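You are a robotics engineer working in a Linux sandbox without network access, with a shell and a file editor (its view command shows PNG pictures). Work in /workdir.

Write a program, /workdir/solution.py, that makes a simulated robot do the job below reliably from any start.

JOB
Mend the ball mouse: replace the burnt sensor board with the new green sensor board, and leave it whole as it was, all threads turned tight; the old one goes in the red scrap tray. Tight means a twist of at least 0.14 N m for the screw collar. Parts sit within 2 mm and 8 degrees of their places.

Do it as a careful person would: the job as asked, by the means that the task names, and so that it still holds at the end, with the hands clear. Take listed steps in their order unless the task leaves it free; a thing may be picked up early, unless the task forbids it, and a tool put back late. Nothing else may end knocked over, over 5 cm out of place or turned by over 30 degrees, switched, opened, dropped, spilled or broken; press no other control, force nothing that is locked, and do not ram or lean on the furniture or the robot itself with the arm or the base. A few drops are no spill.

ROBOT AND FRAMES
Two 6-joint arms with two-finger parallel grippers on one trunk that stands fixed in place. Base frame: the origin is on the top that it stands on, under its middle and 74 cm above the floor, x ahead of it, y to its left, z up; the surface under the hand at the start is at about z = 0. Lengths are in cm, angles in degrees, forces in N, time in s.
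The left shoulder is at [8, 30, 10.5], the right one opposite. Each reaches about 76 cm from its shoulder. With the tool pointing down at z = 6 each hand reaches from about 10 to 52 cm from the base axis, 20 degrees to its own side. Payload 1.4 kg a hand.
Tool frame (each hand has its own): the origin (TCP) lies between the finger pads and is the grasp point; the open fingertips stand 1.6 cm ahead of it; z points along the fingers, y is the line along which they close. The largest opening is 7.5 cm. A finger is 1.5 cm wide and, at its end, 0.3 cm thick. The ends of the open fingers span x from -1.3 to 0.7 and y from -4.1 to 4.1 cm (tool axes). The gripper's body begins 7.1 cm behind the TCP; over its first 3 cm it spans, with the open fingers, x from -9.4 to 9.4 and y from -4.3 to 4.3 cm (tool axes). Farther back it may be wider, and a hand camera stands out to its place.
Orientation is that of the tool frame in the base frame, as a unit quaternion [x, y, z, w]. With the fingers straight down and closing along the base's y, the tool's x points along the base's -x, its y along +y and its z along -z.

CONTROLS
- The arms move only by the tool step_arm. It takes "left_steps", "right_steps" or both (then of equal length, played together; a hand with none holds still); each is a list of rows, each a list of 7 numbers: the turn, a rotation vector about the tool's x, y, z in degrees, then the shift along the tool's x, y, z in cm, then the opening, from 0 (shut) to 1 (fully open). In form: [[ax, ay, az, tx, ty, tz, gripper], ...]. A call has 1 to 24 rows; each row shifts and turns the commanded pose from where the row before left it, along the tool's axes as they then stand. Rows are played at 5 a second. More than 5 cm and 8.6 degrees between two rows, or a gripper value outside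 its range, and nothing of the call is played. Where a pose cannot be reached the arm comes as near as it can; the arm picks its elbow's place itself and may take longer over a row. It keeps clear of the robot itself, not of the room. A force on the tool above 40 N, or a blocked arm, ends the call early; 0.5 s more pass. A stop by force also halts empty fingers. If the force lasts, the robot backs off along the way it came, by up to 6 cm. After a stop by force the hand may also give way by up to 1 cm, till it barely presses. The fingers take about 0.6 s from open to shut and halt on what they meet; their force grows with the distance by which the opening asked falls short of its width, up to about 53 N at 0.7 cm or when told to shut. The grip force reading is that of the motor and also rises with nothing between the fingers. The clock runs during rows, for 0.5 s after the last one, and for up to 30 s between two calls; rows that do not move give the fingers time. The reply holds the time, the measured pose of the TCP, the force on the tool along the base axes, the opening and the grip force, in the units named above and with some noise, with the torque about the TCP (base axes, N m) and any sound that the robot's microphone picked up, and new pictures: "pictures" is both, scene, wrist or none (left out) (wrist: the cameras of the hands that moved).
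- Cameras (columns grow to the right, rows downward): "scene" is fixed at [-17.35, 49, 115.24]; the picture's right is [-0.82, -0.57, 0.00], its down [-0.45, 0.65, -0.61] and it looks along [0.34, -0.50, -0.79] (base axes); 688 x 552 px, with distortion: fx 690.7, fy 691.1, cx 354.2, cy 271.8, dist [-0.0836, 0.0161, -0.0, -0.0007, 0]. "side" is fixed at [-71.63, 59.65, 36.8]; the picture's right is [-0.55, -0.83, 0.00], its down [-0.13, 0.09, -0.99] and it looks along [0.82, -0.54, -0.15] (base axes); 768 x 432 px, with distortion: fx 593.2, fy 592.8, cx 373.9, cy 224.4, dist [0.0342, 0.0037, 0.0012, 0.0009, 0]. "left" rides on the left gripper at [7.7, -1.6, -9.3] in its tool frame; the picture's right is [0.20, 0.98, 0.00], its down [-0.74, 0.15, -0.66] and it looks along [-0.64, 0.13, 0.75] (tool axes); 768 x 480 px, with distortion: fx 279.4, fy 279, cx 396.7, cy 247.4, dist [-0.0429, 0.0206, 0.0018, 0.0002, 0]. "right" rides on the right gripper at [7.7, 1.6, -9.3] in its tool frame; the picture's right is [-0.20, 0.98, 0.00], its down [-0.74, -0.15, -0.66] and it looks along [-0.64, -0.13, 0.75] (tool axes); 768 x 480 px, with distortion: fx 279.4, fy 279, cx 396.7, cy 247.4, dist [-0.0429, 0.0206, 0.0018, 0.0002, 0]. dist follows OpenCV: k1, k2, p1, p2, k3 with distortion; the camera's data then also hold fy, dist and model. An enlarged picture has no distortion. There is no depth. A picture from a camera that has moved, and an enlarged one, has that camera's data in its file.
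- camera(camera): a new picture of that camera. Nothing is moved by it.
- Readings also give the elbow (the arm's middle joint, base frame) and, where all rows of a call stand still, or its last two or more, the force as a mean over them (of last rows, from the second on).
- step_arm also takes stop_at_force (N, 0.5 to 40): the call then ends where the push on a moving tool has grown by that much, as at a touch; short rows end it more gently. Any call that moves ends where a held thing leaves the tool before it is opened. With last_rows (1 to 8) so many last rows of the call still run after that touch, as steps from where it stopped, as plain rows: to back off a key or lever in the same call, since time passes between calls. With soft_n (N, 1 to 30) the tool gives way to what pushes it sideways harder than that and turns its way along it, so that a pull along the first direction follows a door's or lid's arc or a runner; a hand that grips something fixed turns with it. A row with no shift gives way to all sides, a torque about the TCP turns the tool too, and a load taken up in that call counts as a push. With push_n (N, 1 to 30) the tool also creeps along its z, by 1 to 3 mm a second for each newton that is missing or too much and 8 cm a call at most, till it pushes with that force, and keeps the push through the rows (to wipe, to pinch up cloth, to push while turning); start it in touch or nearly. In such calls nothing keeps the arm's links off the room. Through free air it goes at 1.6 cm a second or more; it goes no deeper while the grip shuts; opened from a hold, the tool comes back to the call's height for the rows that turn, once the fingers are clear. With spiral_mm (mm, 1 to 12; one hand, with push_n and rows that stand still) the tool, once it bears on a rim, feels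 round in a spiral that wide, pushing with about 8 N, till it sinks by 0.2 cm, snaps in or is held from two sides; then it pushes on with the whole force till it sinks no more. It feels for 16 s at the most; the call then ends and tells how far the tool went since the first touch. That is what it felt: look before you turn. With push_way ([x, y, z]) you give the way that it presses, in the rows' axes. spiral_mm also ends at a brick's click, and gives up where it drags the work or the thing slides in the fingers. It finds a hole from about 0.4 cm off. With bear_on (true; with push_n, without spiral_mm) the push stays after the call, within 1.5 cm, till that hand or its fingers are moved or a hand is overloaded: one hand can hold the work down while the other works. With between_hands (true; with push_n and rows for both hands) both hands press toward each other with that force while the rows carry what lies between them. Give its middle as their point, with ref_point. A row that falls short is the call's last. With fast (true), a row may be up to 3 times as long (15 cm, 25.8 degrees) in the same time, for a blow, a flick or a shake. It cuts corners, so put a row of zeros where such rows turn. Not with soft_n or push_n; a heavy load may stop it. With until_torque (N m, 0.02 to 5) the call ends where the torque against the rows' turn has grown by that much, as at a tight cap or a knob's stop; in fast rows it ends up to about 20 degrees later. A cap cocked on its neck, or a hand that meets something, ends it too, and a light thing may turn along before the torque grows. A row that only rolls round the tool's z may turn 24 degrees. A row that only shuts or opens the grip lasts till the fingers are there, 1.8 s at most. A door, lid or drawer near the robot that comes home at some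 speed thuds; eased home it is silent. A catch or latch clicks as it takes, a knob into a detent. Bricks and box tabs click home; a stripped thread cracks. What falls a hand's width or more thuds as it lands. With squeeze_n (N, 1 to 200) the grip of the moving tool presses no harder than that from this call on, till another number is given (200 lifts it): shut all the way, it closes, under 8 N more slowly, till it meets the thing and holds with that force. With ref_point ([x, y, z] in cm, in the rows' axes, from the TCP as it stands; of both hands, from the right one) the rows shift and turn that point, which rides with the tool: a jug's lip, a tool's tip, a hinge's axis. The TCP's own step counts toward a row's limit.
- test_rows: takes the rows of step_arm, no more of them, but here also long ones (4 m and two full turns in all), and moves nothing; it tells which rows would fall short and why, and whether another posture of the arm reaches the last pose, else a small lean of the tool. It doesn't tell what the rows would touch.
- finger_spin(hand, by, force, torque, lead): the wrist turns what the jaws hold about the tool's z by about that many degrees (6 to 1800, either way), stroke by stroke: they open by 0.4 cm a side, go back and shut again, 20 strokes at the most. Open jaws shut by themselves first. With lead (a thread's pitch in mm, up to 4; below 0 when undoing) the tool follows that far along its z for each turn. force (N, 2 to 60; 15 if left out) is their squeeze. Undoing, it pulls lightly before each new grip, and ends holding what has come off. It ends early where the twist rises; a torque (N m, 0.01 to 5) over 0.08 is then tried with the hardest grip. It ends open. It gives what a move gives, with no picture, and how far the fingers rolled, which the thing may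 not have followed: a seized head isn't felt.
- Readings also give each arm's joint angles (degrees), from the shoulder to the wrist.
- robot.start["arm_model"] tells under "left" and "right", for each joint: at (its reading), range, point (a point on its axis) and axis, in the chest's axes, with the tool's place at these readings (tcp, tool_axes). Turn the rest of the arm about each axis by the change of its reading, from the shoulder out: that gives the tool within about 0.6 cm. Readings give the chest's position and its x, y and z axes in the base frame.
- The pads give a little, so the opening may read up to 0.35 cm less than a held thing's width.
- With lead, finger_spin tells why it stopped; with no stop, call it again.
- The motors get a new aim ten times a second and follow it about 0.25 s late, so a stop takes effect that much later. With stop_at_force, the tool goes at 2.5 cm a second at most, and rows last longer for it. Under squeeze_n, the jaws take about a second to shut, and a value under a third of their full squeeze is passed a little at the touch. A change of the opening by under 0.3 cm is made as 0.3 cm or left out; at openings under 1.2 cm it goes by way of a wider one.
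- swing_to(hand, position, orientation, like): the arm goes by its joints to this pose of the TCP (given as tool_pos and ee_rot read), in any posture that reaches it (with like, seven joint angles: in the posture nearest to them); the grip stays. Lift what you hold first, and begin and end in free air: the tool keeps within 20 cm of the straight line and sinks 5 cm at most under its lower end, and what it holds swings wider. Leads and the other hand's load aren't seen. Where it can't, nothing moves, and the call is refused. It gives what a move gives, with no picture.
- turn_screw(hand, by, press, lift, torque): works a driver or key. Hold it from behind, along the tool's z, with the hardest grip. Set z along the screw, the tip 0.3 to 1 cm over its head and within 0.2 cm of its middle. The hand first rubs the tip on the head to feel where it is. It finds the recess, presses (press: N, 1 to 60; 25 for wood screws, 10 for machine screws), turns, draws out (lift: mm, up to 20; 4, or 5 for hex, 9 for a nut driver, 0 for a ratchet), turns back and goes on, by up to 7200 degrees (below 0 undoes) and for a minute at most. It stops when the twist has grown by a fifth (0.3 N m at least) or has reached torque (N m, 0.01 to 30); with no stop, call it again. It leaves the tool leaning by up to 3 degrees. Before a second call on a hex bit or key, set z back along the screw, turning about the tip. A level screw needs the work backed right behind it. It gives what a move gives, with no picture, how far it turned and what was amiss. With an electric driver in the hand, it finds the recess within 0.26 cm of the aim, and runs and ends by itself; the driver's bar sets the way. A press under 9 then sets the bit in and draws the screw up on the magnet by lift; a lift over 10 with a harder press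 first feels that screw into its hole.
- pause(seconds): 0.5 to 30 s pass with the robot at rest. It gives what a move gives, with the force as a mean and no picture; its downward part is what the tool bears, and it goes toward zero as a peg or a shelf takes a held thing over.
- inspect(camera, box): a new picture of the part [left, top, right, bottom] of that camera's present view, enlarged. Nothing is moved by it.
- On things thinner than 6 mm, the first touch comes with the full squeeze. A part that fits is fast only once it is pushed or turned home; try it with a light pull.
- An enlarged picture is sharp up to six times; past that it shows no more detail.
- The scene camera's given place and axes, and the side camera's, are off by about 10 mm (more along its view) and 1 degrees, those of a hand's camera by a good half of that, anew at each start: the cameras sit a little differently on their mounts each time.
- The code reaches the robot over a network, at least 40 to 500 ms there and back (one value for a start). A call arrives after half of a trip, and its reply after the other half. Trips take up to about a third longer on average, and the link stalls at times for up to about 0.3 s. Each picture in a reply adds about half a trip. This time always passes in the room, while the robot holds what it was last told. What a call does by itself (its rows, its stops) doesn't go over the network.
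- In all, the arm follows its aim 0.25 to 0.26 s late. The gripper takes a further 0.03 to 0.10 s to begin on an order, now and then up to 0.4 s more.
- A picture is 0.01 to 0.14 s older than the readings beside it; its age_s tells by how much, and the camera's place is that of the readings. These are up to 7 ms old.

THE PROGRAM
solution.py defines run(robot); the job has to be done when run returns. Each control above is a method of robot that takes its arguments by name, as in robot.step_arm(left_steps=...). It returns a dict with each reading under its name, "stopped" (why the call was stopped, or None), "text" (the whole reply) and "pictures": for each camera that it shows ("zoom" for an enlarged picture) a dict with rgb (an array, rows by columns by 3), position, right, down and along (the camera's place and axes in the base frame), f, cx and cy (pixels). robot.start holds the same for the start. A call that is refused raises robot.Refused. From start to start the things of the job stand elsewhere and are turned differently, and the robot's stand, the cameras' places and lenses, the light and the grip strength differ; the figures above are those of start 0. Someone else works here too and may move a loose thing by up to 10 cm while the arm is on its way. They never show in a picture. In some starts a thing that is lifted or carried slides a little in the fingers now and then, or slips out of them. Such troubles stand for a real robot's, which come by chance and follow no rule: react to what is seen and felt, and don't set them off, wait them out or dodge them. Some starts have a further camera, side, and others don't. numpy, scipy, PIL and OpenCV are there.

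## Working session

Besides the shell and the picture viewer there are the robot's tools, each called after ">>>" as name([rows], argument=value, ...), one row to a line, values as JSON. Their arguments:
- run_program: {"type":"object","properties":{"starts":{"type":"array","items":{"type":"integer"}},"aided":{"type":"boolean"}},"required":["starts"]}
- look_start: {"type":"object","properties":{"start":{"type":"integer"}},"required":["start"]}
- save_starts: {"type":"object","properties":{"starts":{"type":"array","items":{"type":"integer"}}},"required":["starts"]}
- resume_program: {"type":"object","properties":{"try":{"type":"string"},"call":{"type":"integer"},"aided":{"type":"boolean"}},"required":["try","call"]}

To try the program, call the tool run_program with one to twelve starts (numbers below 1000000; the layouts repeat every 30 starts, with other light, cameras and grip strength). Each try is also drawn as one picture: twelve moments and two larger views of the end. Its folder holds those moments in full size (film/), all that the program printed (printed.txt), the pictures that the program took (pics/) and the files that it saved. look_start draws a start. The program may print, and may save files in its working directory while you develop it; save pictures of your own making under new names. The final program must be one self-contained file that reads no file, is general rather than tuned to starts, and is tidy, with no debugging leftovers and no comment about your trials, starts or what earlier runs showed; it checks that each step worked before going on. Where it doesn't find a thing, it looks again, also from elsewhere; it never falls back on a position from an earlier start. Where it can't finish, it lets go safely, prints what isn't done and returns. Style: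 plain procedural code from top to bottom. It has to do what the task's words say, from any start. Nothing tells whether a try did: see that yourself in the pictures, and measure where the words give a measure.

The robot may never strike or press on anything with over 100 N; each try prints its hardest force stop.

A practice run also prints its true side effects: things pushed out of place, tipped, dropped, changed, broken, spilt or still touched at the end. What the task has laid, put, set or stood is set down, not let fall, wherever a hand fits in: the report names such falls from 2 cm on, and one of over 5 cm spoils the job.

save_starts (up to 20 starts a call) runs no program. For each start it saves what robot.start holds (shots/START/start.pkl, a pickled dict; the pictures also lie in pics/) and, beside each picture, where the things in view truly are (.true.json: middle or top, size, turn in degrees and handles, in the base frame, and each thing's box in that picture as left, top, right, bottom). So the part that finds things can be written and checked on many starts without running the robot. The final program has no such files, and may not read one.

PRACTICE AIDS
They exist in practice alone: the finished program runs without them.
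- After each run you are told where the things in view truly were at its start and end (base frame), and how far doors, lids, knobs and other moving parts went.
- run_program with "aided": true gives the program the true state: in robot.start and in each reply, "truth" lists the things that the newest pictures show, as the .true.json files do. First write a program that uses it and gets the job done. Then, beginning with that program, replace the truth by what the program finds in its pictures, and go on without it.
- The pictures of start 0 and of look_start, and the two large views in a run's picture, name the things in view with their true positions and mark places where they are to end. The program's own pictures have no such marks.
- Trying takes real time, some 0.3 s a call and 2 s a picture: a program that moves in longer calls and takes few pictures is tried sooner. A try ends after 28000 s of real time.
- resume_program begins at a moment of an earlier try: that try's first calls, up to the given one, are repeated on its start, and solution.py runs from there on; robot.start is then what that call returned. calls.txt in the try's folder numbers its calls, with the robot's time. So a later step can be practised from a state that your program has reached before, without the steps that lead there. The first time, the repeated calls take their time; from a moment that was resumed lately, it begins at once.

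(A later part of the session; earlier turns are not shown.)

>>> run_program(starts=[108,112,210,212,213,214,215,216,217,218,219,220])

```text
start 108: the program ran to its end; ended at 643 s after 656 calls; force stops 0; side effects: none; picture: runs/033_start108/film.png
truly, at the start (base frame, cm): green sensor board middle [38.4, 4.9, 1.6], turned -61.0 degrees; red ball middle [30.8, -9.0, 6.7], turned -90.0 degrees; screw collar middle [30.8, -9.0, 4.6], turned -90.0 degrees; red scrap tray top [35.1, -37.4, 0.4], turned -64.0 degrees; scrap tray middle [35.1, -37.4, 1.4], turned -64.0 degrees; volume knob middle [33.8, 44.5, 0.8], turned -90.0 degrees; thumb nut middle [40.8, 48.5, 0.6], turned -90.0 degrees; leaflet middle [58.5, -13.6, 13.3], turned -101.0 degrees; ball ring middle [28.8, 10.0, 0.3], turned -90.0 degrees; mouse base middle [30.8, -9.0, 1.9], turned -90.0 degrees; sensor rest middle [38.4, 4.9, 0.6], turned -61.0 degrees; switch plate middle [40.3, 68.5, 1.4], turned -90.0 degrees; plate rest middle [40.3, 68.5, 0.6], turned -90.0 degrees
truly, at the end (base frame, cm): green sensor board middle [30.9, -9.0, 3.7], turned -89.0 degrees; bearing cup middle [30.9, -9.1, 4.2], turned -90.0 degrees; red ball middle [30.9, -9.1, 6.7], turned -91.0 degrees; screw collar middle [30.9, -9.0, 4.6], turned -140.0 degrees; burnt sensor board middle [35.1, -37.6, 0.8], turned 86.0 degrees; red scrap tray top [35.1, -37.4, 0.4], turned -64.0 degrees; scrap tray middle [35.1, -37.4, 1.4], turned -64.0 degrees; volume knob middle [33.8, 44.5, 0.8], turned -90.0 degrees; thumb nut middle [40.8, 48.5, 0.6], turned -90.0 degrees; ball ring middle [28.8, 10.0, 0.3], turned -90.0 degrees; mouse base middle [30.9, -9.0, 1.9], turned -89.0 degrees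; sensor rest middle [38.4, 4.9, 0.6], turned -61.0 degrees; leaflet middle [58.5, -13.6, 13.3], turned -101.0 degrees; switch plate middle [40.3, 68.5, 1.4], turned -90.0 degrees; plate rest middle [40.3, 68.5, 0.6], turned -90.0 degrees
real time 1065 cpu 46

start 112: the program ran to its end; ended at 670 s after 699 calls; force stops 0; side effects: none; picture: runs/033_start112/film.png
truly, at the start (base frame, cm): green sensor board middle [33.8, 6.6, 1.6], turned -73.0 degrees; red ball middle [25.8, -9.0, 6.7], turned -90.0 degrees; screw collar middle [25.8, -9.0, 4.6], turned -90.0 degrees; red scrap tray top [29.2, -27.1, 0.4], turned -114.0 degrees; scrap tray middle [29.2, -27.1, 1.4], turned -114.0 degrees; volume knob middle [28.8, 44.5, 0.8], turned -90.0 degrees; leaflet middle [51.6, -5.0, 13.3], turned -98.0 degrees; mouse base middle [25.8, -9.0, 1.9], turned -90.0 degrees; thumb nut middle [35.8, 48.5, 0.6], turned -90.0 degrees; sensor rest middle [33.8, 6.6, 0.6], turned -73.0 degrees; ball ring middle [23.8, 10.0, 0.3], turned -90.0 degrees; switch plate middle [35.3, 68.5, 1.4], turned -90.0 degrees; plate rest middle [35.3, 68.5, 0.6], turned -90.0 degrees
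truly, at the end (base frame, cm): green sensor board middle [26.0, -9.1, 3.7], turned -90.0 degrees; bearing cup middle [26.0, -9.2, 4.2], turned 91.0 degrees; red ball middle [26.0, -9.2, 6.7], turned 61.0 degrees; screw collar middle [26.0, -9.2, 4.6], turned 96.0 degrees; burnt sensor board middle [29.2, -27.3, 0.8], turned -84.0 degrees; red scrap tray top [29.2, -27.1, 0.4], turned -114.0 degrees; scrap tray middle [29.2, -27.1, 1.4], turned -114.0 degrees; volume knob middle [28.8, 44.5, 0.8], turned -90.0 degrees; thumb nut middle [35.8, 48.5, 0.6], turned -90.0 degrees; mouse base middle [26.0, -9.2, 1.9], turned -88.0 degrees; ball ring middle [23.8, 10.0, 0.3], turned -90.0 degrees; sensor rest middle [33.8, 6.6, 0.6], turned -73.0 degrees; leaflet middle [51.6, -5.0, 13.3], turned -98.0 degrees; switch plate middle [35.3, 68.5, 1.4], turned -90.0 degrees; plate rest middle [35.3, 68.5, 0.6], turned -90.0 degrees
once more: the lens was not where it was expected
real time 1164 cpu 50

start 210: the program ran to its end; ended at 671 s after 601 calls; force stops 0; side effects: none; picture: runs/033_start210/film.png
truly, at the start (base frame, cm): green sensor board middle [27.1, 2.6, 1.6], turned -79.0 degrees; red ball middle [30.8, -9.0, 6.7], turned -90.0 degrees; screw collar middle [30.8, -9.0, 4.6], turned -90.0 degrees; red scrap tray top [32.6, -35.5, 0.4], turned -61.0 degrees; scrap tray middle [32.6, -35.5, 1.4], turned -61.0 degrees; volume knob middle [33.8, 44.5, 0.8], turned -90.0 degrees; thumb nut middle [40.8, 48.5, 0.6], turned -90.0 degrees; ball ring middle [28.8, 10.0, 0.3], turned -90.0 degrees; mouse base middle [30.8, -9.0, 1.9], turned -90.0 degrees; leaflet middle [58.9, -6.1, 13.3], turned -79.0 degrees; sensor rest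 middle [27.1, 2.6, 0.6], turned -79.0 degrees; switch plate middle [40.3, 68.5, 1.4], turned -90.0 degrees; plate rest middle [40.3, 68.5, 0.6], turned -90.0 degrees
truly, at the end (base frame, cm): green sensor board middle [30.8, -9.0, 3.7], turned -90.0 degrees; red ball middle [30.8, -9.0, 6.7], turned -59.0 degrees; screw collar middle [30.8, -9.0, 4.6], turned -50.0 degrees; burnt sensor board middle [32.6, -35.5, 0.8], turned -91.0 degrees; red scrap tray top [32.7, -35.5, 0.4], turned -61.0 degrees; scrap tray middle [32.7, -35.5, 1.4], turned -61.0 degrees; volume knob middle [33.8, 44.5, 0.8], turned -90.0 degrees; thumb nut middle [40.8, 48.5, 0.6], turned -90.0 degrees; ball ring middle [28.8, 10.1, 0.3], turned -90.0 degrees; mouse base middle [30.8, -9.0, 1.9], turned -90.0 degrees; sensor rest middle [27.1, 2.6, 0.6], turned -79.0 degrees; switch plate middle [40.3, 68.5, 1.4], turned -90.0 degrees; plate rest middle [40.3, 68.5, 0.6], turned -90.0 degrees; leaflet middle [58.9, -6.1, 13.3], turned -79.0 degrees
real time 1069 cpu 43

start 212: the program ran to its end; ended at 626 s after 650 calls; force stops 0; side effects: none; picture: runs/033_start212/film.png
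truly, at the start (base frame, cm): green sensor board middle [33.2, 23.8, 1.6], turned -102.0 degrees; red ball middle [25.8, 6.0, 6.7], turned -90.0 degrees; screw collar middle [25.8, 6.0, 4.6], turned -90.0 degrees; red scrap tray top [26.4, -19.9, 0.4], turned -118.0 degrees; sensor rest middle [33.2, 23.8, 0.6], turned -102.0 degrees; scrap tray middle [26.4, -19.9, 1.4], turned -118.0 degrees; ball ring middle [23.8, 25.0, 0.3], turned -90.0 degrees; leaflet middle [54.9, 12.6, 13.3], turned -90.0 degrees; mouse base middle [25.8, 6.0, 1.9], turned -90.0 degrees; volume knob middle [28.8, 59.5, 0.8], turned -90.0 degrees; thumb nut middle [35.8, 63.5, 0.6], turned -90.0 degrees
truly, at the end (base frame, cm): green sensor board middle [25.8, 5.9, 3.7], turned -90.0 degrees; yellow lens middle [25.8, 5.9, 4.0], turned -90.0 degrees; bearing cup middle [25.8, 5.9, 4.2], turned 89.0 degrees; red ball middle [25.8, 5.9, 6.7], turned -59.0 degrees; screw collar middle [25.8, 6.0, 4.6], turned 34.0 degrees; burnt sensor board middle [26.5, -20.1, 0.8], turned -57.0 degrees; red scrap tray top [26.4, -19.9, 0.4], turned -118.0 degrees; ball ring middle [24.0, 24.9, 0.3], turned -90.0 degrees; sensor rest middle [33.2, 23.8, 0.6], turned -102.0 degrees; scrap tray middle [26.4, -19.9, 1.4], turned -118.0 degrees; volume knob middle [28.8, 59.5, 0.8], turned -90.0 degrees; mouse base middle [25.8, 6.0, 1.9], turned -90.0 degrees; black ball seat middle [21.3, -64.0, 1.1], turned -94.0 degrees; thumb nut middle [35.8, 63.5, 0.6], turned -90.0 degrees; leaflet middle [54.9, 12.6, 13.3], turned -90.0 degrees
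real time 1062 cpu 45

start 213: the program ran to its end; ended at 712 s after 625 calls; force stops 0; side effects: none; picture: runs/033_start213/film.png
truly, at the start (base frame, cm): green sensor board middle [37.2, 30.7, 1.6], turned -101.0 degrees; red ball middle [30.8, 6.0, 6.7], turned -90.0 degrees; screw collar middle [30.8, 6.0, 4.6], turned -90.0 degrees; red scrap tray top [31.9, -10.5, 0.4], turned -58.0 degrees; sensor rest middle [37.2, 30.7, 0.6], turned -101.0 degrees; ball ring middle [28.8, 25.0, 0.3], turned -90.0 degrees; scrap tray middle [31.9, -10.5, 1.4], turned -58.0 degrees; mouse base middle [30.8, 6.0, 1.9], turned -90.0 degrees; leaflet middle [58.0, 4.2, 13.3], turned -86.0 degrees; volume knob middle [33.8, 59.5, 0.8], turned -90.0 degrees; thumb nut middle [40.8, 63.5, 0.6], turned -90.0 degrees; black ball seat middle [26.3, -64.0, 1.1], turned -94.0 degrees; screw vial middle [16.8, -64.0, 2.0], turned -84.0 degrees
truly, at the end (base frame, cm): green sensor board middle [30.7, 5.8, 3.7], turned -88.0 degrees; yellow lens middle [30.7, 5.8, 4.0], turned -88.0 degrees; red ball middle [30.7, 5.9, 6.7], turned -87.0 degrees; screw collar middle [30.7, 5.8, 4.6], turned -50.0 degrees; burnt sensor board middle [31.7, -10.6, 0.8], turned 2.0 degrees; red scrap tray top [31.9, -10.5, 0.4], turned -58.0 degrees; ball ring middle [28.9, 25.0, 0.3], turned -90.0 degrees; sensor rest middle [37.2, 30.7, 0.6], turned -101.0 degrees; scrap tray middle [31.9, -10.5, 1.4], turned -58.0 degrees; mouse base middle [30.7, 5.8, 1.9], turned -88.0 degrees; volume knob middle [33.8, 59.5, 0.8], turned -90.0 degrees; black ball seat middle [26.3, -64.0, 1.1], turned -94.0 degrees; screw vial middle [16.8, -64.0, 2.0], turned -84.0 degrees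; thumb nut middle [40.8, 63.5, 0.6], turned -90.0 degrees; leaflet middle [58.0, 4.2, 13.3], turned -86.0 degrees
real time 1136 cpu 42

start 214: the program ran to its end; ended at 797 s after 633 calls; force stops 0; side effects: none; picture: runs/033_start214/film.png
truly, at the start (base frame, cm): green sensor board middle [46.2, 22.0, 1.6], turned -64.0 degrees; red ball middle [30.8, 1.0, 6.7], turned -90.0 degrees; screw collar middle [30.8, 1.0, 4.6], turned -90.0 degrees; red scrap tray top [35.1, -19.1, 0.4], turned -89.0 degrees; sensor rest middle [46.2, 22.0, 0.6], turned -64.0 degrees; scrap tray middle [35.1, -19.1, 1.4], turned -89.0 degrees; ball ring middle [28.8, 20.0, 0.3], turned -90.0 degrees; volume knob middle [33.8, 54.5, 0.8], turned -90.0 degrees; leaflet middle [59.0, -5.5, 13.3], turned -101.0 degrees; thumb nut middle [40.8, 58.5, 0.6], turned -90.0 degrees; mouse base middle [30.8, 1.0, 1.9], turned -90.0 degrees
truly, at the end (base frame, cm): green sensor board middle [30.8, 1.0, 3.7], turned -90.0 degrees; yellow lens middle [30.8, 0.9, 4.0], turned -90.0 degrees; bearing cup middle [30.8, 1.0, 4.2], turned -89.0 degrees; red ball middle [30.8, 1.0, 6.7], turned -91.0 degrees; screw collar middle [30.8, 1.0, 4.6], turned -53.0 degrees; burnt sensor board middle [35.3, -19.4, 0.8], turned -59.0 degrees; red scrap tray top [35.1, -19.1, 0.4], turned -89.0 degrees; ball ring middle [28.9, 20.0, 0.3], turned -90.0 degrees; scrap tray middle [35.1, -19.1, 1.4], turned -89.0 degrees; sensor rest middle [46.2, 22.0, 0.6], turned -64.0 degrees; mouse base middle [30.8, 1.0, 1.9], turned -90.0 degrees; black ball seat middle [26.3, -69.0, 1.1], turned -94.0 degrees; leaflet middle [59.0, -5.5, 13.3], turned -101.0 degrees
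real time 1195 cpu 43

start 215: the program ran to its end; ended at 895 s after 629 calls; force stops 0; side effects: none; picture: runs/033_start215/film.png
truly, at the start (base frame, cm): green sensor board middle [36.7, 11.1, 1.6], turned -98.0 degrees; red ball middle [30.8, -4.0, 6.7], turned -90.0 degrees; screw collar middle [30.8, -4.0, 4.6], turned -90.0 degrees; red scrap tray top [39.2, -23.2, 0.4], turned -64.0 degrees; scrap tray middle [39.2, -23.2, 1.4], turned -64.0 degrees; ball ring middle [28.8, 15.0, 0.3], turned -90.0 degrees; sensor rest middle [36.7, 11.1, 0.6], turned -98.0 degrees; volume knob middle [33.8, 49.5, 0.8], turned -90.0 degrees; thumb nut middle [40.8, 53.5, 0.6], turned -90.0 degrees; mouse base middle [30.8, -4.0, 1.9], turned -90.0 degrees; leaflet middle [58.2, -0.5, 13.3], turned -88.0 degrees; switch plate middle [40.3, 73.5, 1.4], turned -90.0 degrees
truly, at the end (base frame, cm): green sensor board middle [31.0, -4.1, 3.7], turned -88.0 degrees; red ball middle [31.0, -4.2, 6.7], turned 97.0 degrees; screw collar middle [31.0, -4.2, 4.6], turned 114.0 degrees; burnt sensor board middle [39.2, -23.3, 0.8], turned -64.0 degrees; red scrap tray top [39.2, -23.2, 0.4], turned -64.0 degrees; scrap tray middle [39.2, -23.2, 1.4], turned -64.0 degrees; ball ring middle [28.8, 15.0, 0.3], turned -90.0 degrees; volume knob middle [33.8, 49.5, 0.8], turned -90.0 degrees; sensor rest middle [36.7, 11.1, 0.6], turned -98.0 degrees; thumb nut middle [40.8, 53.5, 0.6], turned -90.0 degrees; mouse base middle [31.0, -4.2, 1.9], turned -88.0 degrees; black ball seat middle [26.3, -74.0, 1.1], turned -94.0 degrees
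real time 1279 cpu 44

start 216: the program ran to its end; ended at 356 s after 299 calls; force stops 0; side effects: none; picture: runs/033_start216/film.png
truly, at the start (base frame, cm): green sensor board middle [38.6, 23.3, 1.6], turned -96.0 degrees; red ball middle [25.8, 6.0, 6.7], turned -90.0 degrees; screw collar middle [25.8, 6.0, 4.6], turned -90.0 degrees; red scrap tray top [29.9, -16.3, 0.4], turned -58.0 degrees; sensor rest middle [38.6, 23.3, 0.6], turned -96.0 degrees; ball ring middle [23.8, 25.0, 0.3], turned -90.0 degrees; scrap tray middle [29.9, -16.3, 1.4], turned -58.0 degrees; leaflet middle [56.3, 7.1, 13.3], turned -96.0 degrees; mouse base middle [25.8, 6.0, 1.9], turned -90.0 degrees; volume knob middle [28.8, 59.5, 0.8], turned -90.0 degrees; thumb nut middle [35.8, 63.5, 0.6], turned -90.0 degrees; black ball seat middle [21.3, -64.0, 1.1], turned -94.0 degrees
truly, at the end (base frame, cm): green sensor board middle [38.6, 23.3, 1.6], turned -96.0 degrees; yellow lens middle [25.8, 6.0, 4.0], turned -90.0 degrees; bearing cup middle [18.6, -5.7, 2.4], turned 101.0 degrees; red ball middle [23.8, 25.0, 1.8], turned 91.0 degrees; screw collar middle [32.3, 33.3, 3.0], turned 102.0 degrees; burnt sensor board middle [25.8, 6.0, 3.7], turned -90.0 degrees; red scrap tray top [29.9, -16.3, 0.4], turned -58.0 degrees; ball ring middle [23.8, 25.0, 0.3], turned -90.0 degrees; scrap tray middle [29.9, -16.3, 1.4], turned -58.0 degrees; sensor rest middle [38.6, 23.3, 0.6], turned -96.0 degrees; volume knob middle [28.8, 59.5, 0.8], turned -90.0 degrees; mouse base middle [25.8, 6.0, 1.9], turned -90.0 degrees; black ball seat middle [21.3, -64.0, 1.1], turned -94.0 degrees; screw vial middle [11.8, -64.0, 2.0], turned -84.0 degrees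; leaflet middle [56.3, 7.1, 13.3], turned -96.0 degrees
once more: the cup slipped out
stopped: the cup is not to be found; not done: take the cup off, take the lens off, put the burnt board in the tray, fit the green board, fit the lens, fit the cup, put the ball back, screw the collar tight
real time 650 cpu 84

start 217: the program ran to its end; ended at 750 s after 643 calls; force stops 0; side effects: none; picture: runs/033_start217/film.png
truly, at the start (base frame, cm): green sensor board middle [35.4, 22.7, 1.6], turned -114.0 degrees; red ball middle [30.8, 11.0, 6.7], turned -90.0 degrees; screw collar middle [30.8, 11.0, 4.6], turned -90.0 degrees; sensor rest middle [35.4, 22.7, 0.6], turned -114.0 degrees; ball ring middle [28.8, 30.0, 0.3], turned -90.0 degrees; mouse base middle [30.8, 11.0, 1.9], turned -90.0 degrees; scrap tray middle [27.5, -13.2, 1.4], turned -113.0 degrees; leaflet middle [56.6, 4.1, 13.3], turned -85.0 degrees; black ball seat middle [26.3, -59.0, 1.1], turned -94.0 degrees; volume knob middle [33.8, 64.5, 0.8], turned -90.0 degrees; screw vial middle [16.8, -59.0, 2.0], turned -84.0 degrees; thumb nut middle [40.8, 68.5, 0.6], turned -90.0 degrees
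truly, at the end (base frame, cm): green sensor board middle [30.8, 10.9, 3.7], turned -89.0 degrees; yellow lens middle [30.8, 10.9, 4.0], turned -89.0 degrees; red ball middle [30.7, 11.0, 6.7], turned 92.0 degrees; screw collar middle [30.8, 10.9, 4.6], turned -51.0 degrees; burnt sensor board middle [27.6, -13.0, 0.8], turned -52.0 degrees; red scrap tray top [27.5, -13.2, 0.4], turned -113.0 degrees; ball ring middle [28.7, 30.0, 0.3], turned -90.0 degrees; sensor rest middle [35.4, 22.7, 0.6], turned -114.0 degrees; scrap tray middle [27.5, -13.2, 1.4], turned -113.0 degrees; mouse base middle [30.8, 10.9, 1.9], turned -90.0 degrees; black ball seat middle [26.3, -59.0, 1.1], turned -94.0 degrees; screw vial middle [16.8, -59.0, 2.0], turned -84.0 degrees; leaflet middle [56.6, 4.1, 13.3], turned -85.0 degrees
real time 1190 cpu 44

start 218: the program ran to its end; ended at 639 s after 659 calls; force stops 0; side effects: none; picture: runs/033_start218/film.png
truly, at the start (base frame, cm): green sensor board middle [39.8, 17.3, 1.6], turned -75.0 degrees; red ball middle [30.8, 1.0, 6.7], turned -90.0 degrees; screw collar middle [30.8, 1.0, 4.6], turned -90.0 degrees; red scrap tray top [40.1, -18.9, 0.4], turned -59.0 degrees; scrap tray middle [40.1, -18.9, 1.4], turned -59.0 degrees; sensor rest middle [39.8, 17.3, 0.6], turned -75.0 degrees; ball ring middle [28.8, 20.0, 0.3], turned -90.0 degrees; leaflet middle [56.4, 11.1, 13.3], turned -88.0 degrees; volume knob middle [33.8, 54.5, 0.8], turned -90.0 degrees; thumb nut middle [40.8, 58.5, 0.6], turned -90.0 degrees; mouse base middle [30.8, 1.0, 1.9], turned -90.0 degrees
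truly, at the end (base frame, cm): green sensor board middle [31.1, 1.2, 3.7], turned -88.0 degrees; bearing cup middle [31.1, 1.2, 4.2], turned -87.0 degrees; red ball middle [31.1, 1.2, 6.7], turned -178.0 degrees; screw collar middle [31.0, 1.2, 4.6], turned 126.0 degrees; burnt sensor board middle [40.2, -18.8, 0.8], turned 91.0 degrees; red scrap tray top [40.1, -18.9, 0.4], turned -59.0 degrees; ball ring middle [28.9, 20.0, 0.3], turned -90.0 degrees; scrap tray middle [40.1, -18.9, 1.4], turned -59.0 degrees; sensor rest middle [39.8, 17.3, 0.6], turned -75.0 degrees; volume knob middle [33.8, 54.5, 0.8], turned -90.0 degrees; mouse base middle [31.0, 1.2, 1.9], turned -88.0 degrees; leaflet middle [56.4, 11.1, 13.3], turned -88.0 degrees; black ball seat middle [26.3, -69.0, 1.1], turned -94.0 degrees; screw vial middle [16.8, -69.0, 2.0], turned -84.0 degrees
real time 1088 cpu 45

start 219: the program ran to its end; ended at 655 s after 631 calls; force stops 0; side effects: none; picture: runs/033_start219/film.png
truly, at the start (base frame, cm): green sensor board middle [37.9, 19.2, 1.6], turned -103.0 degrees; red ball middle [30.8, -4.0, 6.7], turned -90.0 degrees; screw collar middle [30.8, -4.0, 4.6], turned -90.0 degrees; red scrap tray top [26.7, -24.6, 0.4], turned -51.0 degrees; sensor rest middle [37.9, 19.2, 0.6], turned -103.0 degrees; scrap tray middle [26.7, -24.6, 1.4], turned -51.0 degrees; ball ring middle [28.8, 15.0, 0.3], turned -90.0 degrees; volume knob middle [33.8, 49.5, 0.8], turned -90.0 degrees; thumb nut middle [40.8, 53.5, 0.6], turned -90.0 degrees; mouse base middle [30.8, -4.0, 1.9], turned -90.0 degrees; leaflet middle [58.5, -3.2, 13.3], turned -85.0 degrees
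truly, at the end (base frame, cm): green sensor board middle [31.0, -4.1, 3.7], turned -89.0 degrees; yellow lens middle [30.9, -4.1, 4.0], turned -89.0 degrees; bearing cup middle [31.0, -4.1, 4.2], turned 154.0 degrees; red ball middle [31.0, -4.1, 6.7], turned 92.0 degrees; screw collar middle [30.9, -4.1, 4.6], turned -21.0 degrees; burnt sensor board middle [26.7, -24.7, 0.8], turned 129.0 degrees; red scrap tray top [26.7, -24.6, 0.4], turned -51.0 degrees; scrap tray middle [26.7, -24.6, 1.4], turned -51.0 degrees; ball ring middle [28.9, 14.9, 0.3], turned -90.0 degrees; sensor rest middle [37.9, 19.2, 0.6], turned -103.0 degrees; mouse base middle [30.9, -4.1, 1.9], turned -89.0 degrees; black ball seat middle [26.3, -74.0, 1.1], turned -94.0 degrees; leaflet middle [58.5, -3.2, 13.3], turned -85.0 degrees
real time 1115 cpu 43

start 220: the program ran to its end; ended at 825 s after 674 calls; force stops 0; side effects: none; picture: runs/033_start220/film.png
truly, at the start (base frame, cm): green sensor board middle [32.0, 28.2, 1.6], turned -94.0 degrees; red ball middle [25.8, 6.0, 6.7], turned -90.0 degrees; screw collar middle [25.8, 6.0, 4.6], turned -90.0 degrees; red scrap tray top [23.7, -11.0, 0.4], turned -78.0 degrees; sensor rest middle [32.0, 28.2, 0.6], turned -94.0 degrees; ball ring middle [23.8, 25.0, 0.3], turned -90.0 degrees; leaflet middle [52.3, 12.5, 13.3], turned -94.0 degrees; scrap tray middle [23.7, -11.0, 1.4], turned -78.0 degrees; mouse base middle [25.8, 6.0, 1.9], turned -90.0 degrees; volume knob middle [28.8, 59.5, 0.8], turned -90.0 degrees; thumb nut middle [35.8, 63.5, 0.6], turned -90.0 degrees; black ball seat middle [21.3, -64.0, 1.1], turned -94.0 degrees
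truly, at the end (base frame, cm): green sensor board middle [25.8, 6.0, 3.7], turned -90.0 degrees; yellow lens middle [25.8, 6.0, 4.0], turned -90.0 degrees; red ball middle [25.8, 6.0, 6.7], turned 60.0 degrees; screw collar middle [25.8, 6.0, 4.6], turned -82.0 degrees; burnt sensor board middle [23.8, -11.0, 0.8], turned 132.0 degrees; red scrap tray top [23.7, -11.0, 0.4], turned -78.0 degrees; ball ring middle [23.9, 25.0, 0.3], turned -90.0 degrees; sensor rest middle [32.0, 28.2, 0.6], turned -94.0 degrees; scrap tray middle [23.7, -11.0, 1.4], turned -78.0 degrees; mouse base middle [25.8, 6.0, 1.9], turned -90.0 degrees; volume knob middle [28.8, 59.5, 0.8], turned -90.0 degrees; leaflet middle [52.3, 12.5, 13.3], turned -94.0 degrees; black ball seat middle [21.3, -64.0, 1.1], turned -94.0 degrees; thumb nut middle [35.8, 63.5, 0.6], turned -90.0 degrees; screw vial middle [11.8, -64.0, 2.0], turned -84.0 degrees
real time 1258 cpu 44
```

```bash
cd /workdir && grep -n "DONE ball ring" runs/033_start216/dbg.txt; awk '/DONE ball ring/{f=1} f' runs/033_start216/dbg.txt | cut -c1-200 | head -70; ls runs/033_start216/film; sed -n 195,232p runs/033_start216/calls.txt | cut -c1-170
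```

```text
109:[182 204s] DONE ball ring
[182 204s] DONE ball ring
[182 204s] PRINT done: put the ball on its ring
[182 204s] GRASP cup table left tilt 0 yaw 60
[185 213s] travel left [26.62  5.62 10.87] goal [26.65  5.68 10.6 ]
[186 213s] sight left mouse 2.5 True q 1.00 [26.57  5.64 -0.  ] yaw 90.0 lean 0.0
[187 213s] sight left cup 0.4 True q 0.91 [-0.09  0.04  2.33] yaw -0.0 lean 0.5 in mouse
[189 215s] sight left mouse 0.6 True q 0.99 [26.59  5.67 -0.  ] yaw 90.1 lean 0.0
[190 215s] sight left cup 0.4 True q 0.87 [-0.03 -0.01  2.3 ] yaw -0.0 lean 0.1 in mouse
[194 219s] sight left mouse 0.4 True q 1.00 [26.52  5.61 -0.01] yaw 90.0 lean 0.0
[195 219s] sight left cup 0.4 True q 0.89 [-0.02 -0.01  2.31] yaw -0.0 lean 0.2 in mouse
[196 221s] shut 4.75 16.2 F [-1.5  0.8 -0.9]
[197 221s] held cup True q 0.87 [ 0.16 -0.    3.16] up [0.02 0.16] gap 4.75
[198 221s] sight left mouse 0.4 True q 1.00 [26.55  5.62 -0.01] yaw 90.1 lean 0.1
[201 224s] sight left mouse 0.4 True q 0.97 [26.53  5.63  0.01] yaw 90.0 lean 0.1
[201 224s]   offset [-0.13 -0.    0.98] F [ 0.6 -0.2 -1. ]
[202 224s] sight left mouse 0.4 True q 0.98 [26.53  5.64  0.  ] yaw 90.0 lean 0.1
[204 225s] sight left mouse 0.4 True q 0.99 [26.55  5.66  0.03] yaw 90.0 lean 0.0
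[206 226s] held cup True q 0.92 [0.16 0.   3.16] up [0.03 0.1 ] gap 4.75
[208 228s] STOPPED stopped in row 11 (left hand): the held thing left the tool; the commanded pose is now the measured one
[208 228s] TEXT ['stopped in row 11 (left hand): the held thing left the tool; the commanded pose is now the measured one']
[208 232s] PRINT once more: the cup slipped out
[209 233s] let go [20.06  1.88  7.45] yaw 12.5 lean 0.5
[212 234s] sight left cup 2.5 False q 0.34 
[213 234s] sight left cup 2.5 False q 0.26 
[214 234s] sight left cup 2.5 False q 0.30 
[215 234s] sight left cup 2.5 False q 0.45 
[216 243s] travel left [29.14  2.22 14.06] goal [29.24  2.25 13.  ]
[218 243s] sight left cup 2.5 False q 0.26 
[219 243s] sight left cup 2.5 False q 0.36 
[220 243s] sight left cup 2.5 False q 0.30 
[221 243s] sight left cup 2.5 False q 0.83 
[223 253s] travel left [24.21  2.17 15.15] goal [24.01  2.21 13.  ]
[225 253s] sight left cup 2.5 False q 0.39 
[226 253s] sight left cup 2.5 False q 0.60 
[227 258s] travel left [29.08  9.89 14.12] goal [29.24  9.86 13.  ]
[229 258s] sight left cup 2.5 False q 0.60 
[230 258s] sight left cup 2.5 False q 0.41 
[231 258s] sight left cup 2.5 False q 0.57 
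[232 264s] travel left [26.21 10.22 13.08] goal [26.24 10.36 13.  ]
[234 264s] sight left cup 2.5 False q 0.70 
[235 264s] sight left cup 2.5 False q 0.55 
[236 264s] sight left cup 2.5 False q 0.54 
[238 271s] travel left [26.72  5.68 14.89] goal [26.55  5.66 13.  ]
[240 271s] sight left cup 2.5 False q 0.34 
[241 271s] sight left cup 2.5 False q 0.41 
[242 271s] sight left cup 2.5 False q 0.63 
[243 271s] sight left cup 2.5 False q 0.61 
[244 271s] sight left cup 2.5 False q 0.67 
[245 281s] travel left [19.95 21.71 16.12] goal [20. 22. 16.]
[247 281s] sight left cup 2.5 False q 0.46 
[248 281s] sight left cup 2.5 False q 0.49 
[249 286s] travel left [19.95  5.24 16.07] goal [20.  5. 16.]
[251 286s] sight left cup 2.5 False q 0.31 
[252 286s] sight left cup 2.5 False q 0.46 
[253 286s] sight left cup 2.5 False q 0.67 
[254 286s] sight left cup 2.5 False q 0.51 
[255 294s] travel left [27.89 17.92 15.81] goal [28. 18. 16.]
[257 294s] sight left cup 2.5 False q 0.62 
[258 294s] sight left cup 2.5 False q 0.54 
[259 294s] sight left cup 2.5 False q 0.38 
[260 294s] sight left cup 2.5 False q 0.24 
[261 294s] sight left cup 2.5 False q 0.69 
[262 302s] travel left [23.15  6.36 15.31] goal [23.22  6.37 13.  ]
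[264 302s] sight left cup 2.5 False q 0.45 
[265 302s] sight left cup 2.5 False q 0.60 
[266 302s] sight left cup 2.5 False q 0.57 
[267 310s] travel left [26.72 33.94 15.86] goal [27. 34. 16.]
[268 310s] sight left cup 2.5 False q 0.57 
[269 313s] travel left [20.   11.97 16.08] goal [20. 12. 16.]
[271 313s] sight left cup 2.5 False q 0.62 
00_0s.png
01_17s.png
02_42s.png
03_66s.png
04_88s.png
05_118s.png
06_142s.png
07_184s.png
08_215s.png
09_253s.png
10_313s.png
11_356s.png
195 219.2 s inspect
196 221.2 s step_arm
197 221.4 s inspect
198 221.7 s inspect
199 222.8 s step_arm
200 223.7 s step_arm
201 223.8 s inspect
202 224.1 s inspect
203 225.2 s step_arm
204 225.4 s inspect
205 226.4 s step_arm
206 226.5 s inspect
207 227.8 s step_arm
208 231.7 s step_arm
209 232.8 s step_arm
210 234.2 s step_arm
211 234.3 s camera
212 234.5 s inspect
213 236.3 s inspect
214 238.0 s inspect
215 239.7 s inspect
216 242.9 s step_arm
217 243.1 s camera
218 243.3 s inspect
219 245.2 s inspect
220 247.0 s inspect
221 248.7 s inspect
222 251.3 s step_arm
223 252.6 s step_arm
224 252.7 s camera
225 252.9 s inspect
226 254.7 s inspect
227 257.8 s step_arm
228 257.9 s camera
229 258.1 s inspect
230 259.9 s inspect
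231 261.4 s inspect
232 264.1 s step_arm
```

View /workdir/runs/033_start216/film.png

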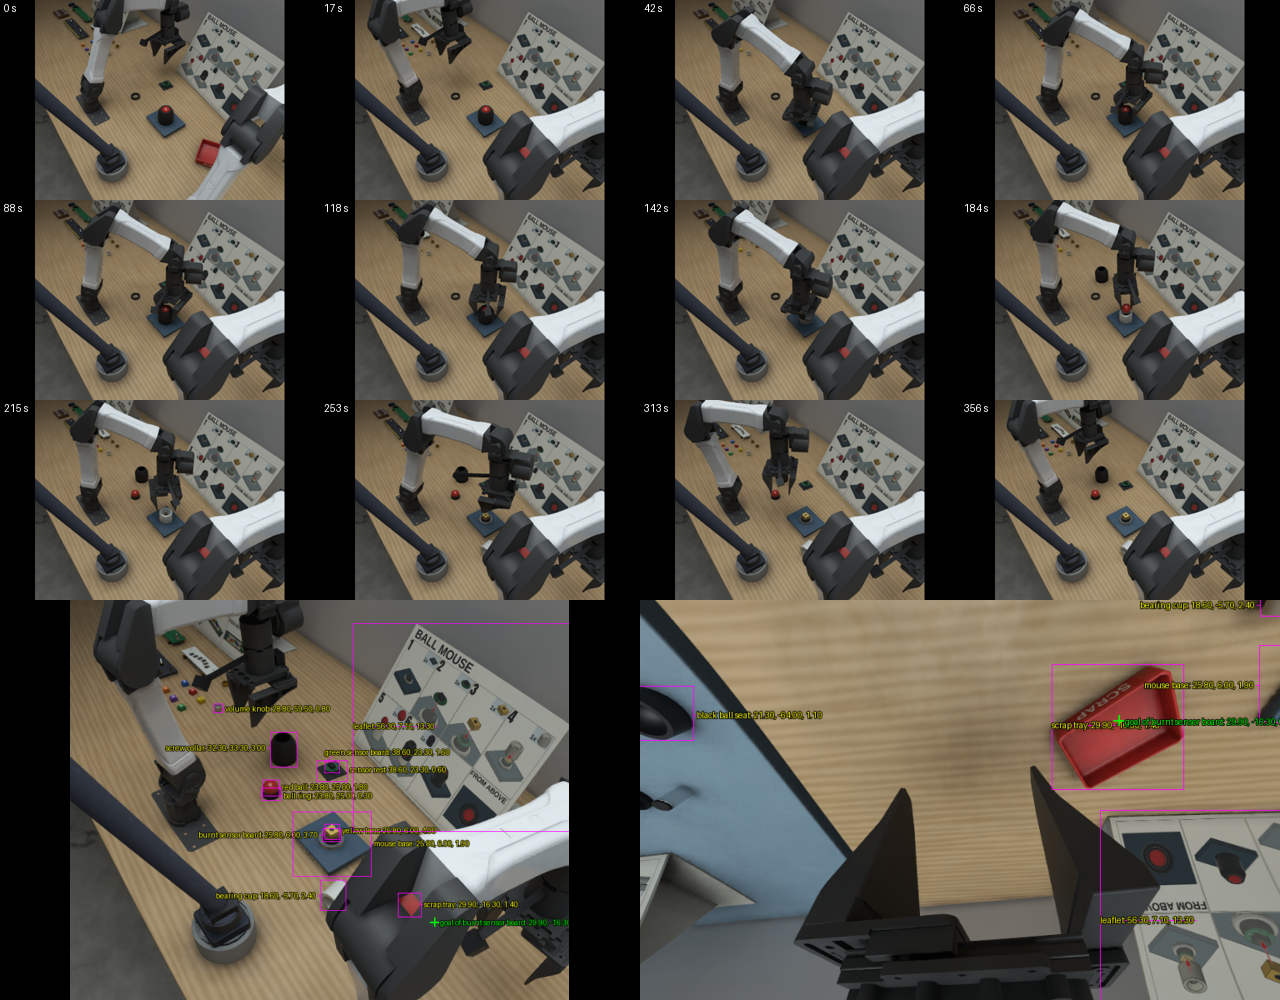

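```bash
cd /workdir && ls -d runs/*_start* | wc -l; grep -l "slipped" runs/*/printed.txt | while read f; do d=$(dirname $f); echo "${d#runs/}: $(grep -h 'slipped\|stopped' $f | cut -c1-60 | tr '\n' '|') $(grep -h -A1 'slipped out' $d/dbg.txt 2>/dev/null | grep 'let go' | cut -d' ' -f5-8 | tr '\n' ' ')"; done; ls -la dev/righting; grep -h "stopped:" runs/02[0-8]*/printed.txt runs/03*/printed.txt | cut -c1-70 | sort | uniq -c
```

```text
145
022_start67: once more: the green board slipped out|stopped: the green board is not to be found; not done: fit t| [31.99 11.13  5.92] 
022_start83: once more: the burnt board slipped out| [ 29.33 -17.25  
024_start61: once more: the lens slipped out|once more: the lens slipped out|once more: the burnt board slipped out|stopped: a step failed again and again; not done: put the bu| [25.49 -4.49 10.06] yaw [26.79 -7.2   [ 24.53 -11.85  
024_start62: once more: the cup slipped out|once more: the burnt board slipped out|once more: the lens slipped out|once more: the lens slipped out|stopped: a step failed again and again; not done: fit the le| [27.44  9.56 11.94] [27.97  3.53  [21.29  0.96  [24.41  3.59 10.25] 
024_start63: once more: the cup slipped out|once more: the lens slipped out|stopped: the lens is not to be found; not done: take the len| [29.47  6.59 11.32] [25.79 12.31 11.79] yaw 
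024_start65: once more: the cup slipped out|once more: the lens slipped out|once more: the burnt board slipped out|once more: the green board slipped out|stopped: a step failed again and again; not done: fit the gr| [29.02 -2.73 10.87] yaw [26.95 -9.47  9.96] [27.88 -7.58  9.73] [34.08 -7.43  9.98] 
024_start66: once more: the cup slipped out|once more: the lens slipped out|once more: the burnt board slipped out|once more: the green board slipped out|once more: the green board slipped out|stopped: the lens is out of reach; not done: fit the lens, f| [21.15  2.64 11.32] [28.66  9.59 12.29] [26.52  4.18  [28.06  7.16  [27.89  6.68  
024_start68: once more: the cup slipped out|once more: the burnt board slipped out|stopped: a step failed again and again; not done: fit the cu| [26.56 -0.94 11.16] yaw [30.95 -3.81 10.  
025_start69: once more: the ball slipped out|once more: the cup slipped out|once more: the lens slipped out|stopped: the lens is not to be found; not done: take the len| [28.76 -2.64 11.59] yaw [24.33  0.51 12.14] [ 33.56 -12.02  
025_start70: once more: the collar slipped out|once more: the lens slipped out|stopped: the lens is not to be found; not done: take the len| [30.52 17.36 14.39] yaw [ 28.89 -24.1  
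025_start72: once more: the ball slipped out|once more: the cup slipped out| [27.1  14.33 12.94] [24.62 -4.53 11.6 ] 
025_start73: once more: the collar slipped out|once more: the ball slipped out|once more: the burnt board slipped out| [33.07 22.72 14.03] yaw [25.78 18.69 13.04] yaw [23.32 -3.18 12.07] yaw 
025_start74: once more: the burnt board slipped out|once more: the cup slipped out| [32.03 -4.65 10.89] yaw [30.94  1.37 10.77] 
025_start75: once more: the collar slipped out|once more: the ball slipped out|stopped: a step failed again and again; not done: put the ba| [17.14 11.73 14.5 ] [29.97 22.7  12.59] 
025_start77: once more: the burnt board slipped out|once more: the cup slipped out|stopped: the cup is not to be found; not done: fit the cup, | [31.54 -3.19 10.74] yaw [29.76  0.35 10.97] 
025_start78: once more: the collar slipped out|once more: the ball slipped out|once more: the cup slipped out|once more: the burnt board slipped out|once more: the green board slipped out|once more: the lens slipped out| [ 25.52 -23.03  [31.65 -5.23 12.76] yaw [18.02 -0.74 11.06] yaw [ 36.86 -29.51  [ 37.21 -23.31  [26.61 -6.68  9.86] 
026_start69: once more: the ball slipped out|once more: the cup slipped out|stopped: the cup is not to be found; not done: take the cup | [30.91 -2.01 12.1 ] [24.78 -4.69 11.25] yaw 
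026_start70: once more: the collar slipped out|once more: the lens slipped out|stopped: the green board is not to be found; not done: fit t| [30.25 17.37 14.51] yaw [34.78 16.19  9.84] 
026_start75: once more: the collar slipped out|once more: the ball slipped out|stopped: a step failed again and again; not done: put the ba| [17.39 11.62 14.75] yaw [29.95 22.4  12.47] 
026_start78: once more: the collar slipped out|once more: the ball slipped out|once more: the cup slipped out|once more: the burnt board slipped out|once more: the green board slipped out|once more: the lens slipped out| [ 26.07 -23.78  [31.59 -5.63 12.84] yaw [17.87 -0.84 10.96] yaw [ 38.06 -29.34  [33.84 -4.76  9.74] [30.25 -8.47 10.35] yaw 
026_start79: once more: the collar slipped out|stopped: the collar is not to be found; not done: take the c| [25.55 32.17 14.19] yaw 
026_start81: once more: the ball slipped out|once more: the cup slipped out|once more: the lens slipped out|stopped: the lens is not to be found; not done: take the len| [31.26  2.89 12.56] [28.07 -2.89 12.18] yaw [26.37 -0.05 10.72] yaw 
026_start82: once more: the collar slipped out|once more: the cup slipped out|once more: the burnt board slipped out|once more: the lens slipped out|once more: the ball slipped out| [24.46 -7.89 14.13] yaw [15.34  2.8  [ 26.34 -12.17  [ 28.6  -24.04 [26.16 -7.14 12.22] yaw 
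026_start84: once more: the ball slipped out|stopped: the ball is out of reach; not done: put the ball on| [31.31  5.76 12.82] 
033_start216: once more: the cup slipped out|stopped: the cup is not to be found; not done: take the cup | [20.06  1.88  
total 76
drwxr-xr-x 2 agent agent  4096 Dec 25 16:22 .
drwxr-xr-x 3 agent agent  4096 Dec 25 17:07 ..
-rw-r--r-- 1 agent agent 18663 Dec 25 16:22 p1.py
-rw-r--r-- 1 agent agent 22209 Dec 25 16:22 p2.py
-rw-r--r-- 1 agent agent 21929 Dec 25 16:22 p3.py
      1 stopped: a step failed again and again; not done: fit the cup, put the
      1 stopped: a step failed again and again; not done: fit the green board,
      1 stopped: a step failed again and again; not done: fit the lens, fit th
      2 stopped: a step failed again and again; not done: put the ball on its 
      1 stopped: a step failed again and again; not done: put the burnt board 
      1 stopped: a step failed again and again; not done: take the collar off,
      1 stopped: the ball is out of reach; not done: put the ball on its ring,
      1 stopped: the collar is not to be found; not done: take the collar off,
      1 stopped: the cup is not to be found; not done: fit the cup, put the ba
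      2 stopped: the cup is not to be found; not done: take the cup off, take 
      2 stopped: the green board is not to be found; not done: fit the green b
      4 stopped: the lens is not to be found; not done: take the lens off, put
      1 stopped: the lens is out of reach; not done: fit the lens, fit the cup
      1 stopped: the mouse is not to be found; not done: screw the collar tigh
```

```bash
cd /workdir && diff <(cat dev/p1.py dev/p2.py dev/p3.py) <(cat dev/righting/p1.py dev/righting/p2.py dev/righting/p3.py) | grep '^>' | cut -c3-150 | head -150; for d in runs/029_*; do echo "${d#runs/}: $(grep -v 'real time' $d/printed.txt | cut -c1-52 | tr '\n' '|' | cut -c1-330)"; done
```

```text
# underside: the edges that show from below, for the parts that can be set upright after a fall.
                 underside=[(oblong(1.7, 1.3, 0), ANY)],
                underside=[(circle(2.416, 0), (0, 0, -1)), (circle(2, 0), ANY)],
    'collar': dict(ROUND, edges=[(COLLAR, DARK), (circle(2.105, 5.9), ANY), (circle(1.617, 5.9), ANY)],
                   underside=[(circle(2.7, 0), ANY)], solids=[],
FALLEN = 60    # the lean past which a part lies on its side
def hidden(solid, eye, points, margin):
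    """Whether the lines of sight from the eye to the points pass through a convex solid."""
    start = solid[:, :3] @ eye + solid[:, 3] - margin
    slope = (points - eye) @ solid[:, :3].T
    edges, eye_height = thing['edges'], inverse(T)[2, 3]
    if 'underside' in thing and eye_height < thing['height']:
        edges = edges[:1] + (thing['underside'] if eye_height < 0 else [])
    for shape, weight in edges:
              for _, weight in thing['edges'] + thing.get('underside', [])}
    wobble = .5 + .006 * travelled[5]
    if name != arm['landmark'] or np.abs(misfit(errors)[3:] / [wobble, wobble, 1.5]).max() > 1:
    if guess is not None and name in PLACES and name not in (*LANDMARKS, 'ball'):
        if 'underside' in thing:
            tilts += [(180, 0, 0), *circle(90, 0, count=12)]
        T, quality = best([(T, quality)] + [attempt(range(0, 180, 20), .04, tilt, (4, 4, 2)) for tilt in tilts])
    if not convincing or 'underside' not in thing and lean(eye(hand) @ T) > (12 if name in LANDMARKS else FALLEN):
        column = faces(lathe((radius + 1, 0), (radius + 1, top + 1), count=12) + [x, y, 0])
        shown &= ~hidden(column, view['eye'][:3, 3], CELLS, 0)
            if 'mouse' not in PLACES or not sight(hand, 'mouse', 3):
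                spot(hand, 'mouse', patches(view, 'mouse'))
            for name in wanted[1:]:
                if name not in PLACES:
    """The part's footing in the tool frame when it is gripped at this yaw and tilt."""
    tip = THINGS[name]['tip'] + .6 * np.sin(np.radians(abs(tilt)))
def bulk(name, T):
    """The point under the middle of a part at this pose, and its height over that point."""
    points = apply(T, THINGS[name]['edges'][0][0])
    return np.r_[points[:, :2].mean(0), points[:, 2].min()], np.ptp(points[:, 2])


def footing(name):
    """The frame in which a part is gripped: its own, or an upright one under it if it has fallen."""
    T = PLACES[name]
    if lean(T) < FALLEN:
        return T
    return pose((0, 0, heading(T[:, 2] if lean(T) < 180 - FALLEN else T[:, 0])), bulk(name, T)[0])


    reach = np.hypot(T[0, 3] - 6, T[1, 3] - 30 * SIDE[hand])
    return max(0, 4 - room) ** 2 / 4 + 5 * max(0, -room) + max(0, 15 - slack) / 10 + reach / 10
def tipping_berths(name, grasp, place):
    """For a part held on its side or head: the poses that a tilt of the tool gives it, costed by their lean."""
    turned = [pose(downward(yaw, tilt)) @ grasp for yaw in range(0, 360, 30) for tilt in (-55, -45, -35, 35, 45, 55)]
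    berths = [pose(place=place - bulk(name, T)[0]) @ T for T in turned]
    return [(berth, max(lean(berth), 25) / 5) for berth in berths
            if apply(berth @ inverse(grasp), gripper_points(FULL_GAP))[:, 2].min() > .3]


    if lean(grasp) < 150:
        berths = tipping_berths(name, grasp, place) if where == 'table' else []
    elif where == 'mouse' and THINGS[name]['keyed']:
        berths = [(pose(place=place), 0), (pose((0, 0, 180), place), 20)]
    else:
        berths = [(pose((0, 0, yaw), place), 0) for yaw in range(0, 360, 30)]
                for berth, cost in berths), key=lambda option: option[0], default=(np.inf, None))
    on_its_side = FALLEN < lean(PLACES[name]) < 180 - FALLEN
    yaws = range(0, 360, 180 if THINGS[name]['keyed'] or on_its_side else 30)
    tilts = (0,) if name == 'collar' else (0, 10, 20)
    if lean(PLACES[name]) > FALLEN:
        where, tilts = 'table', (-25, -12, 0, 12, 25)
        for tilt in tilts:
            costs = [awkwardness(hand, name, source, footing(name) @ inverse(grasp)) for grasp in grasps]
                    held = grasps[i] @ inverse(footing(name)) @ PLACES[name]
                    onward = min(best_berth(hand, name, where, held)[0], 100)
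                    options.append((costs[i] + onward + abs(tilt) / 10 + ARMS[hand]['away'] / 2, hand, grasps[i]))
    top = stack_top() - PLACES[name][2, 3] if name in STACK else max(thing['height'], bulk(name, PLACES[name])[1])
        return footing(name) @ pose(place=(0, 0, height)) @ inverse(grasp)
    arm.update(holds=name, grasp=grasp @ inverse(footing(name)) @ PLACES[name])
def place(hand, name, where, onward=None):
        place(hand, name, 'table', where)
    place(hand, name, where)
    widest, run = [], []
        run = run + [yaw] if free else []
        widest = max(widest, run, key=len)
            place(hand, arm['holds'], 'table')
029_start130: once more: the collar was let fall|once more: the cup was let fall|stopped: the cup is not to be found; not done: take |
029_start131: once more: the collar was let fall|once more: the left hand cannot get there|once more: the left hand cannot get there|once more: the cup was let fall|once more: the lens was let fall|once more: the place for the lens is taken|once more: the lens was let fall|once more: the left hand met something|once more: the lens needs anoth
029_start132: once more: a place is out of reach|once more: the cup was let fall|once more: the cup is not in its place|once more: the cup is not in its place|once more: the right hand cannot get there|once more: the lens was let fall|once more: the left hand cannot get there|once more: the lens is not in its place|once more: the lens was let
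029_start133: once more: the collar was let fall|once more: the collar is not in its place|once more: a place is out of reach|once more: the lens was let fall|once more: the lens was let fall|once more: the lens needs another grip|once more: the lens needs another grip|once more: the cup was not where it was expected|once more: a place is out
029_start134: once more: the collar was let fall|once more: the left hand cannot get there|once more: the collar is not in its place|once more: the cup was let fall|once more: the cup is not in its place|once more: the left hand cannot get there|once more: the cup is not in its place|once more: the cup is not in its place|once more: the lens 
```

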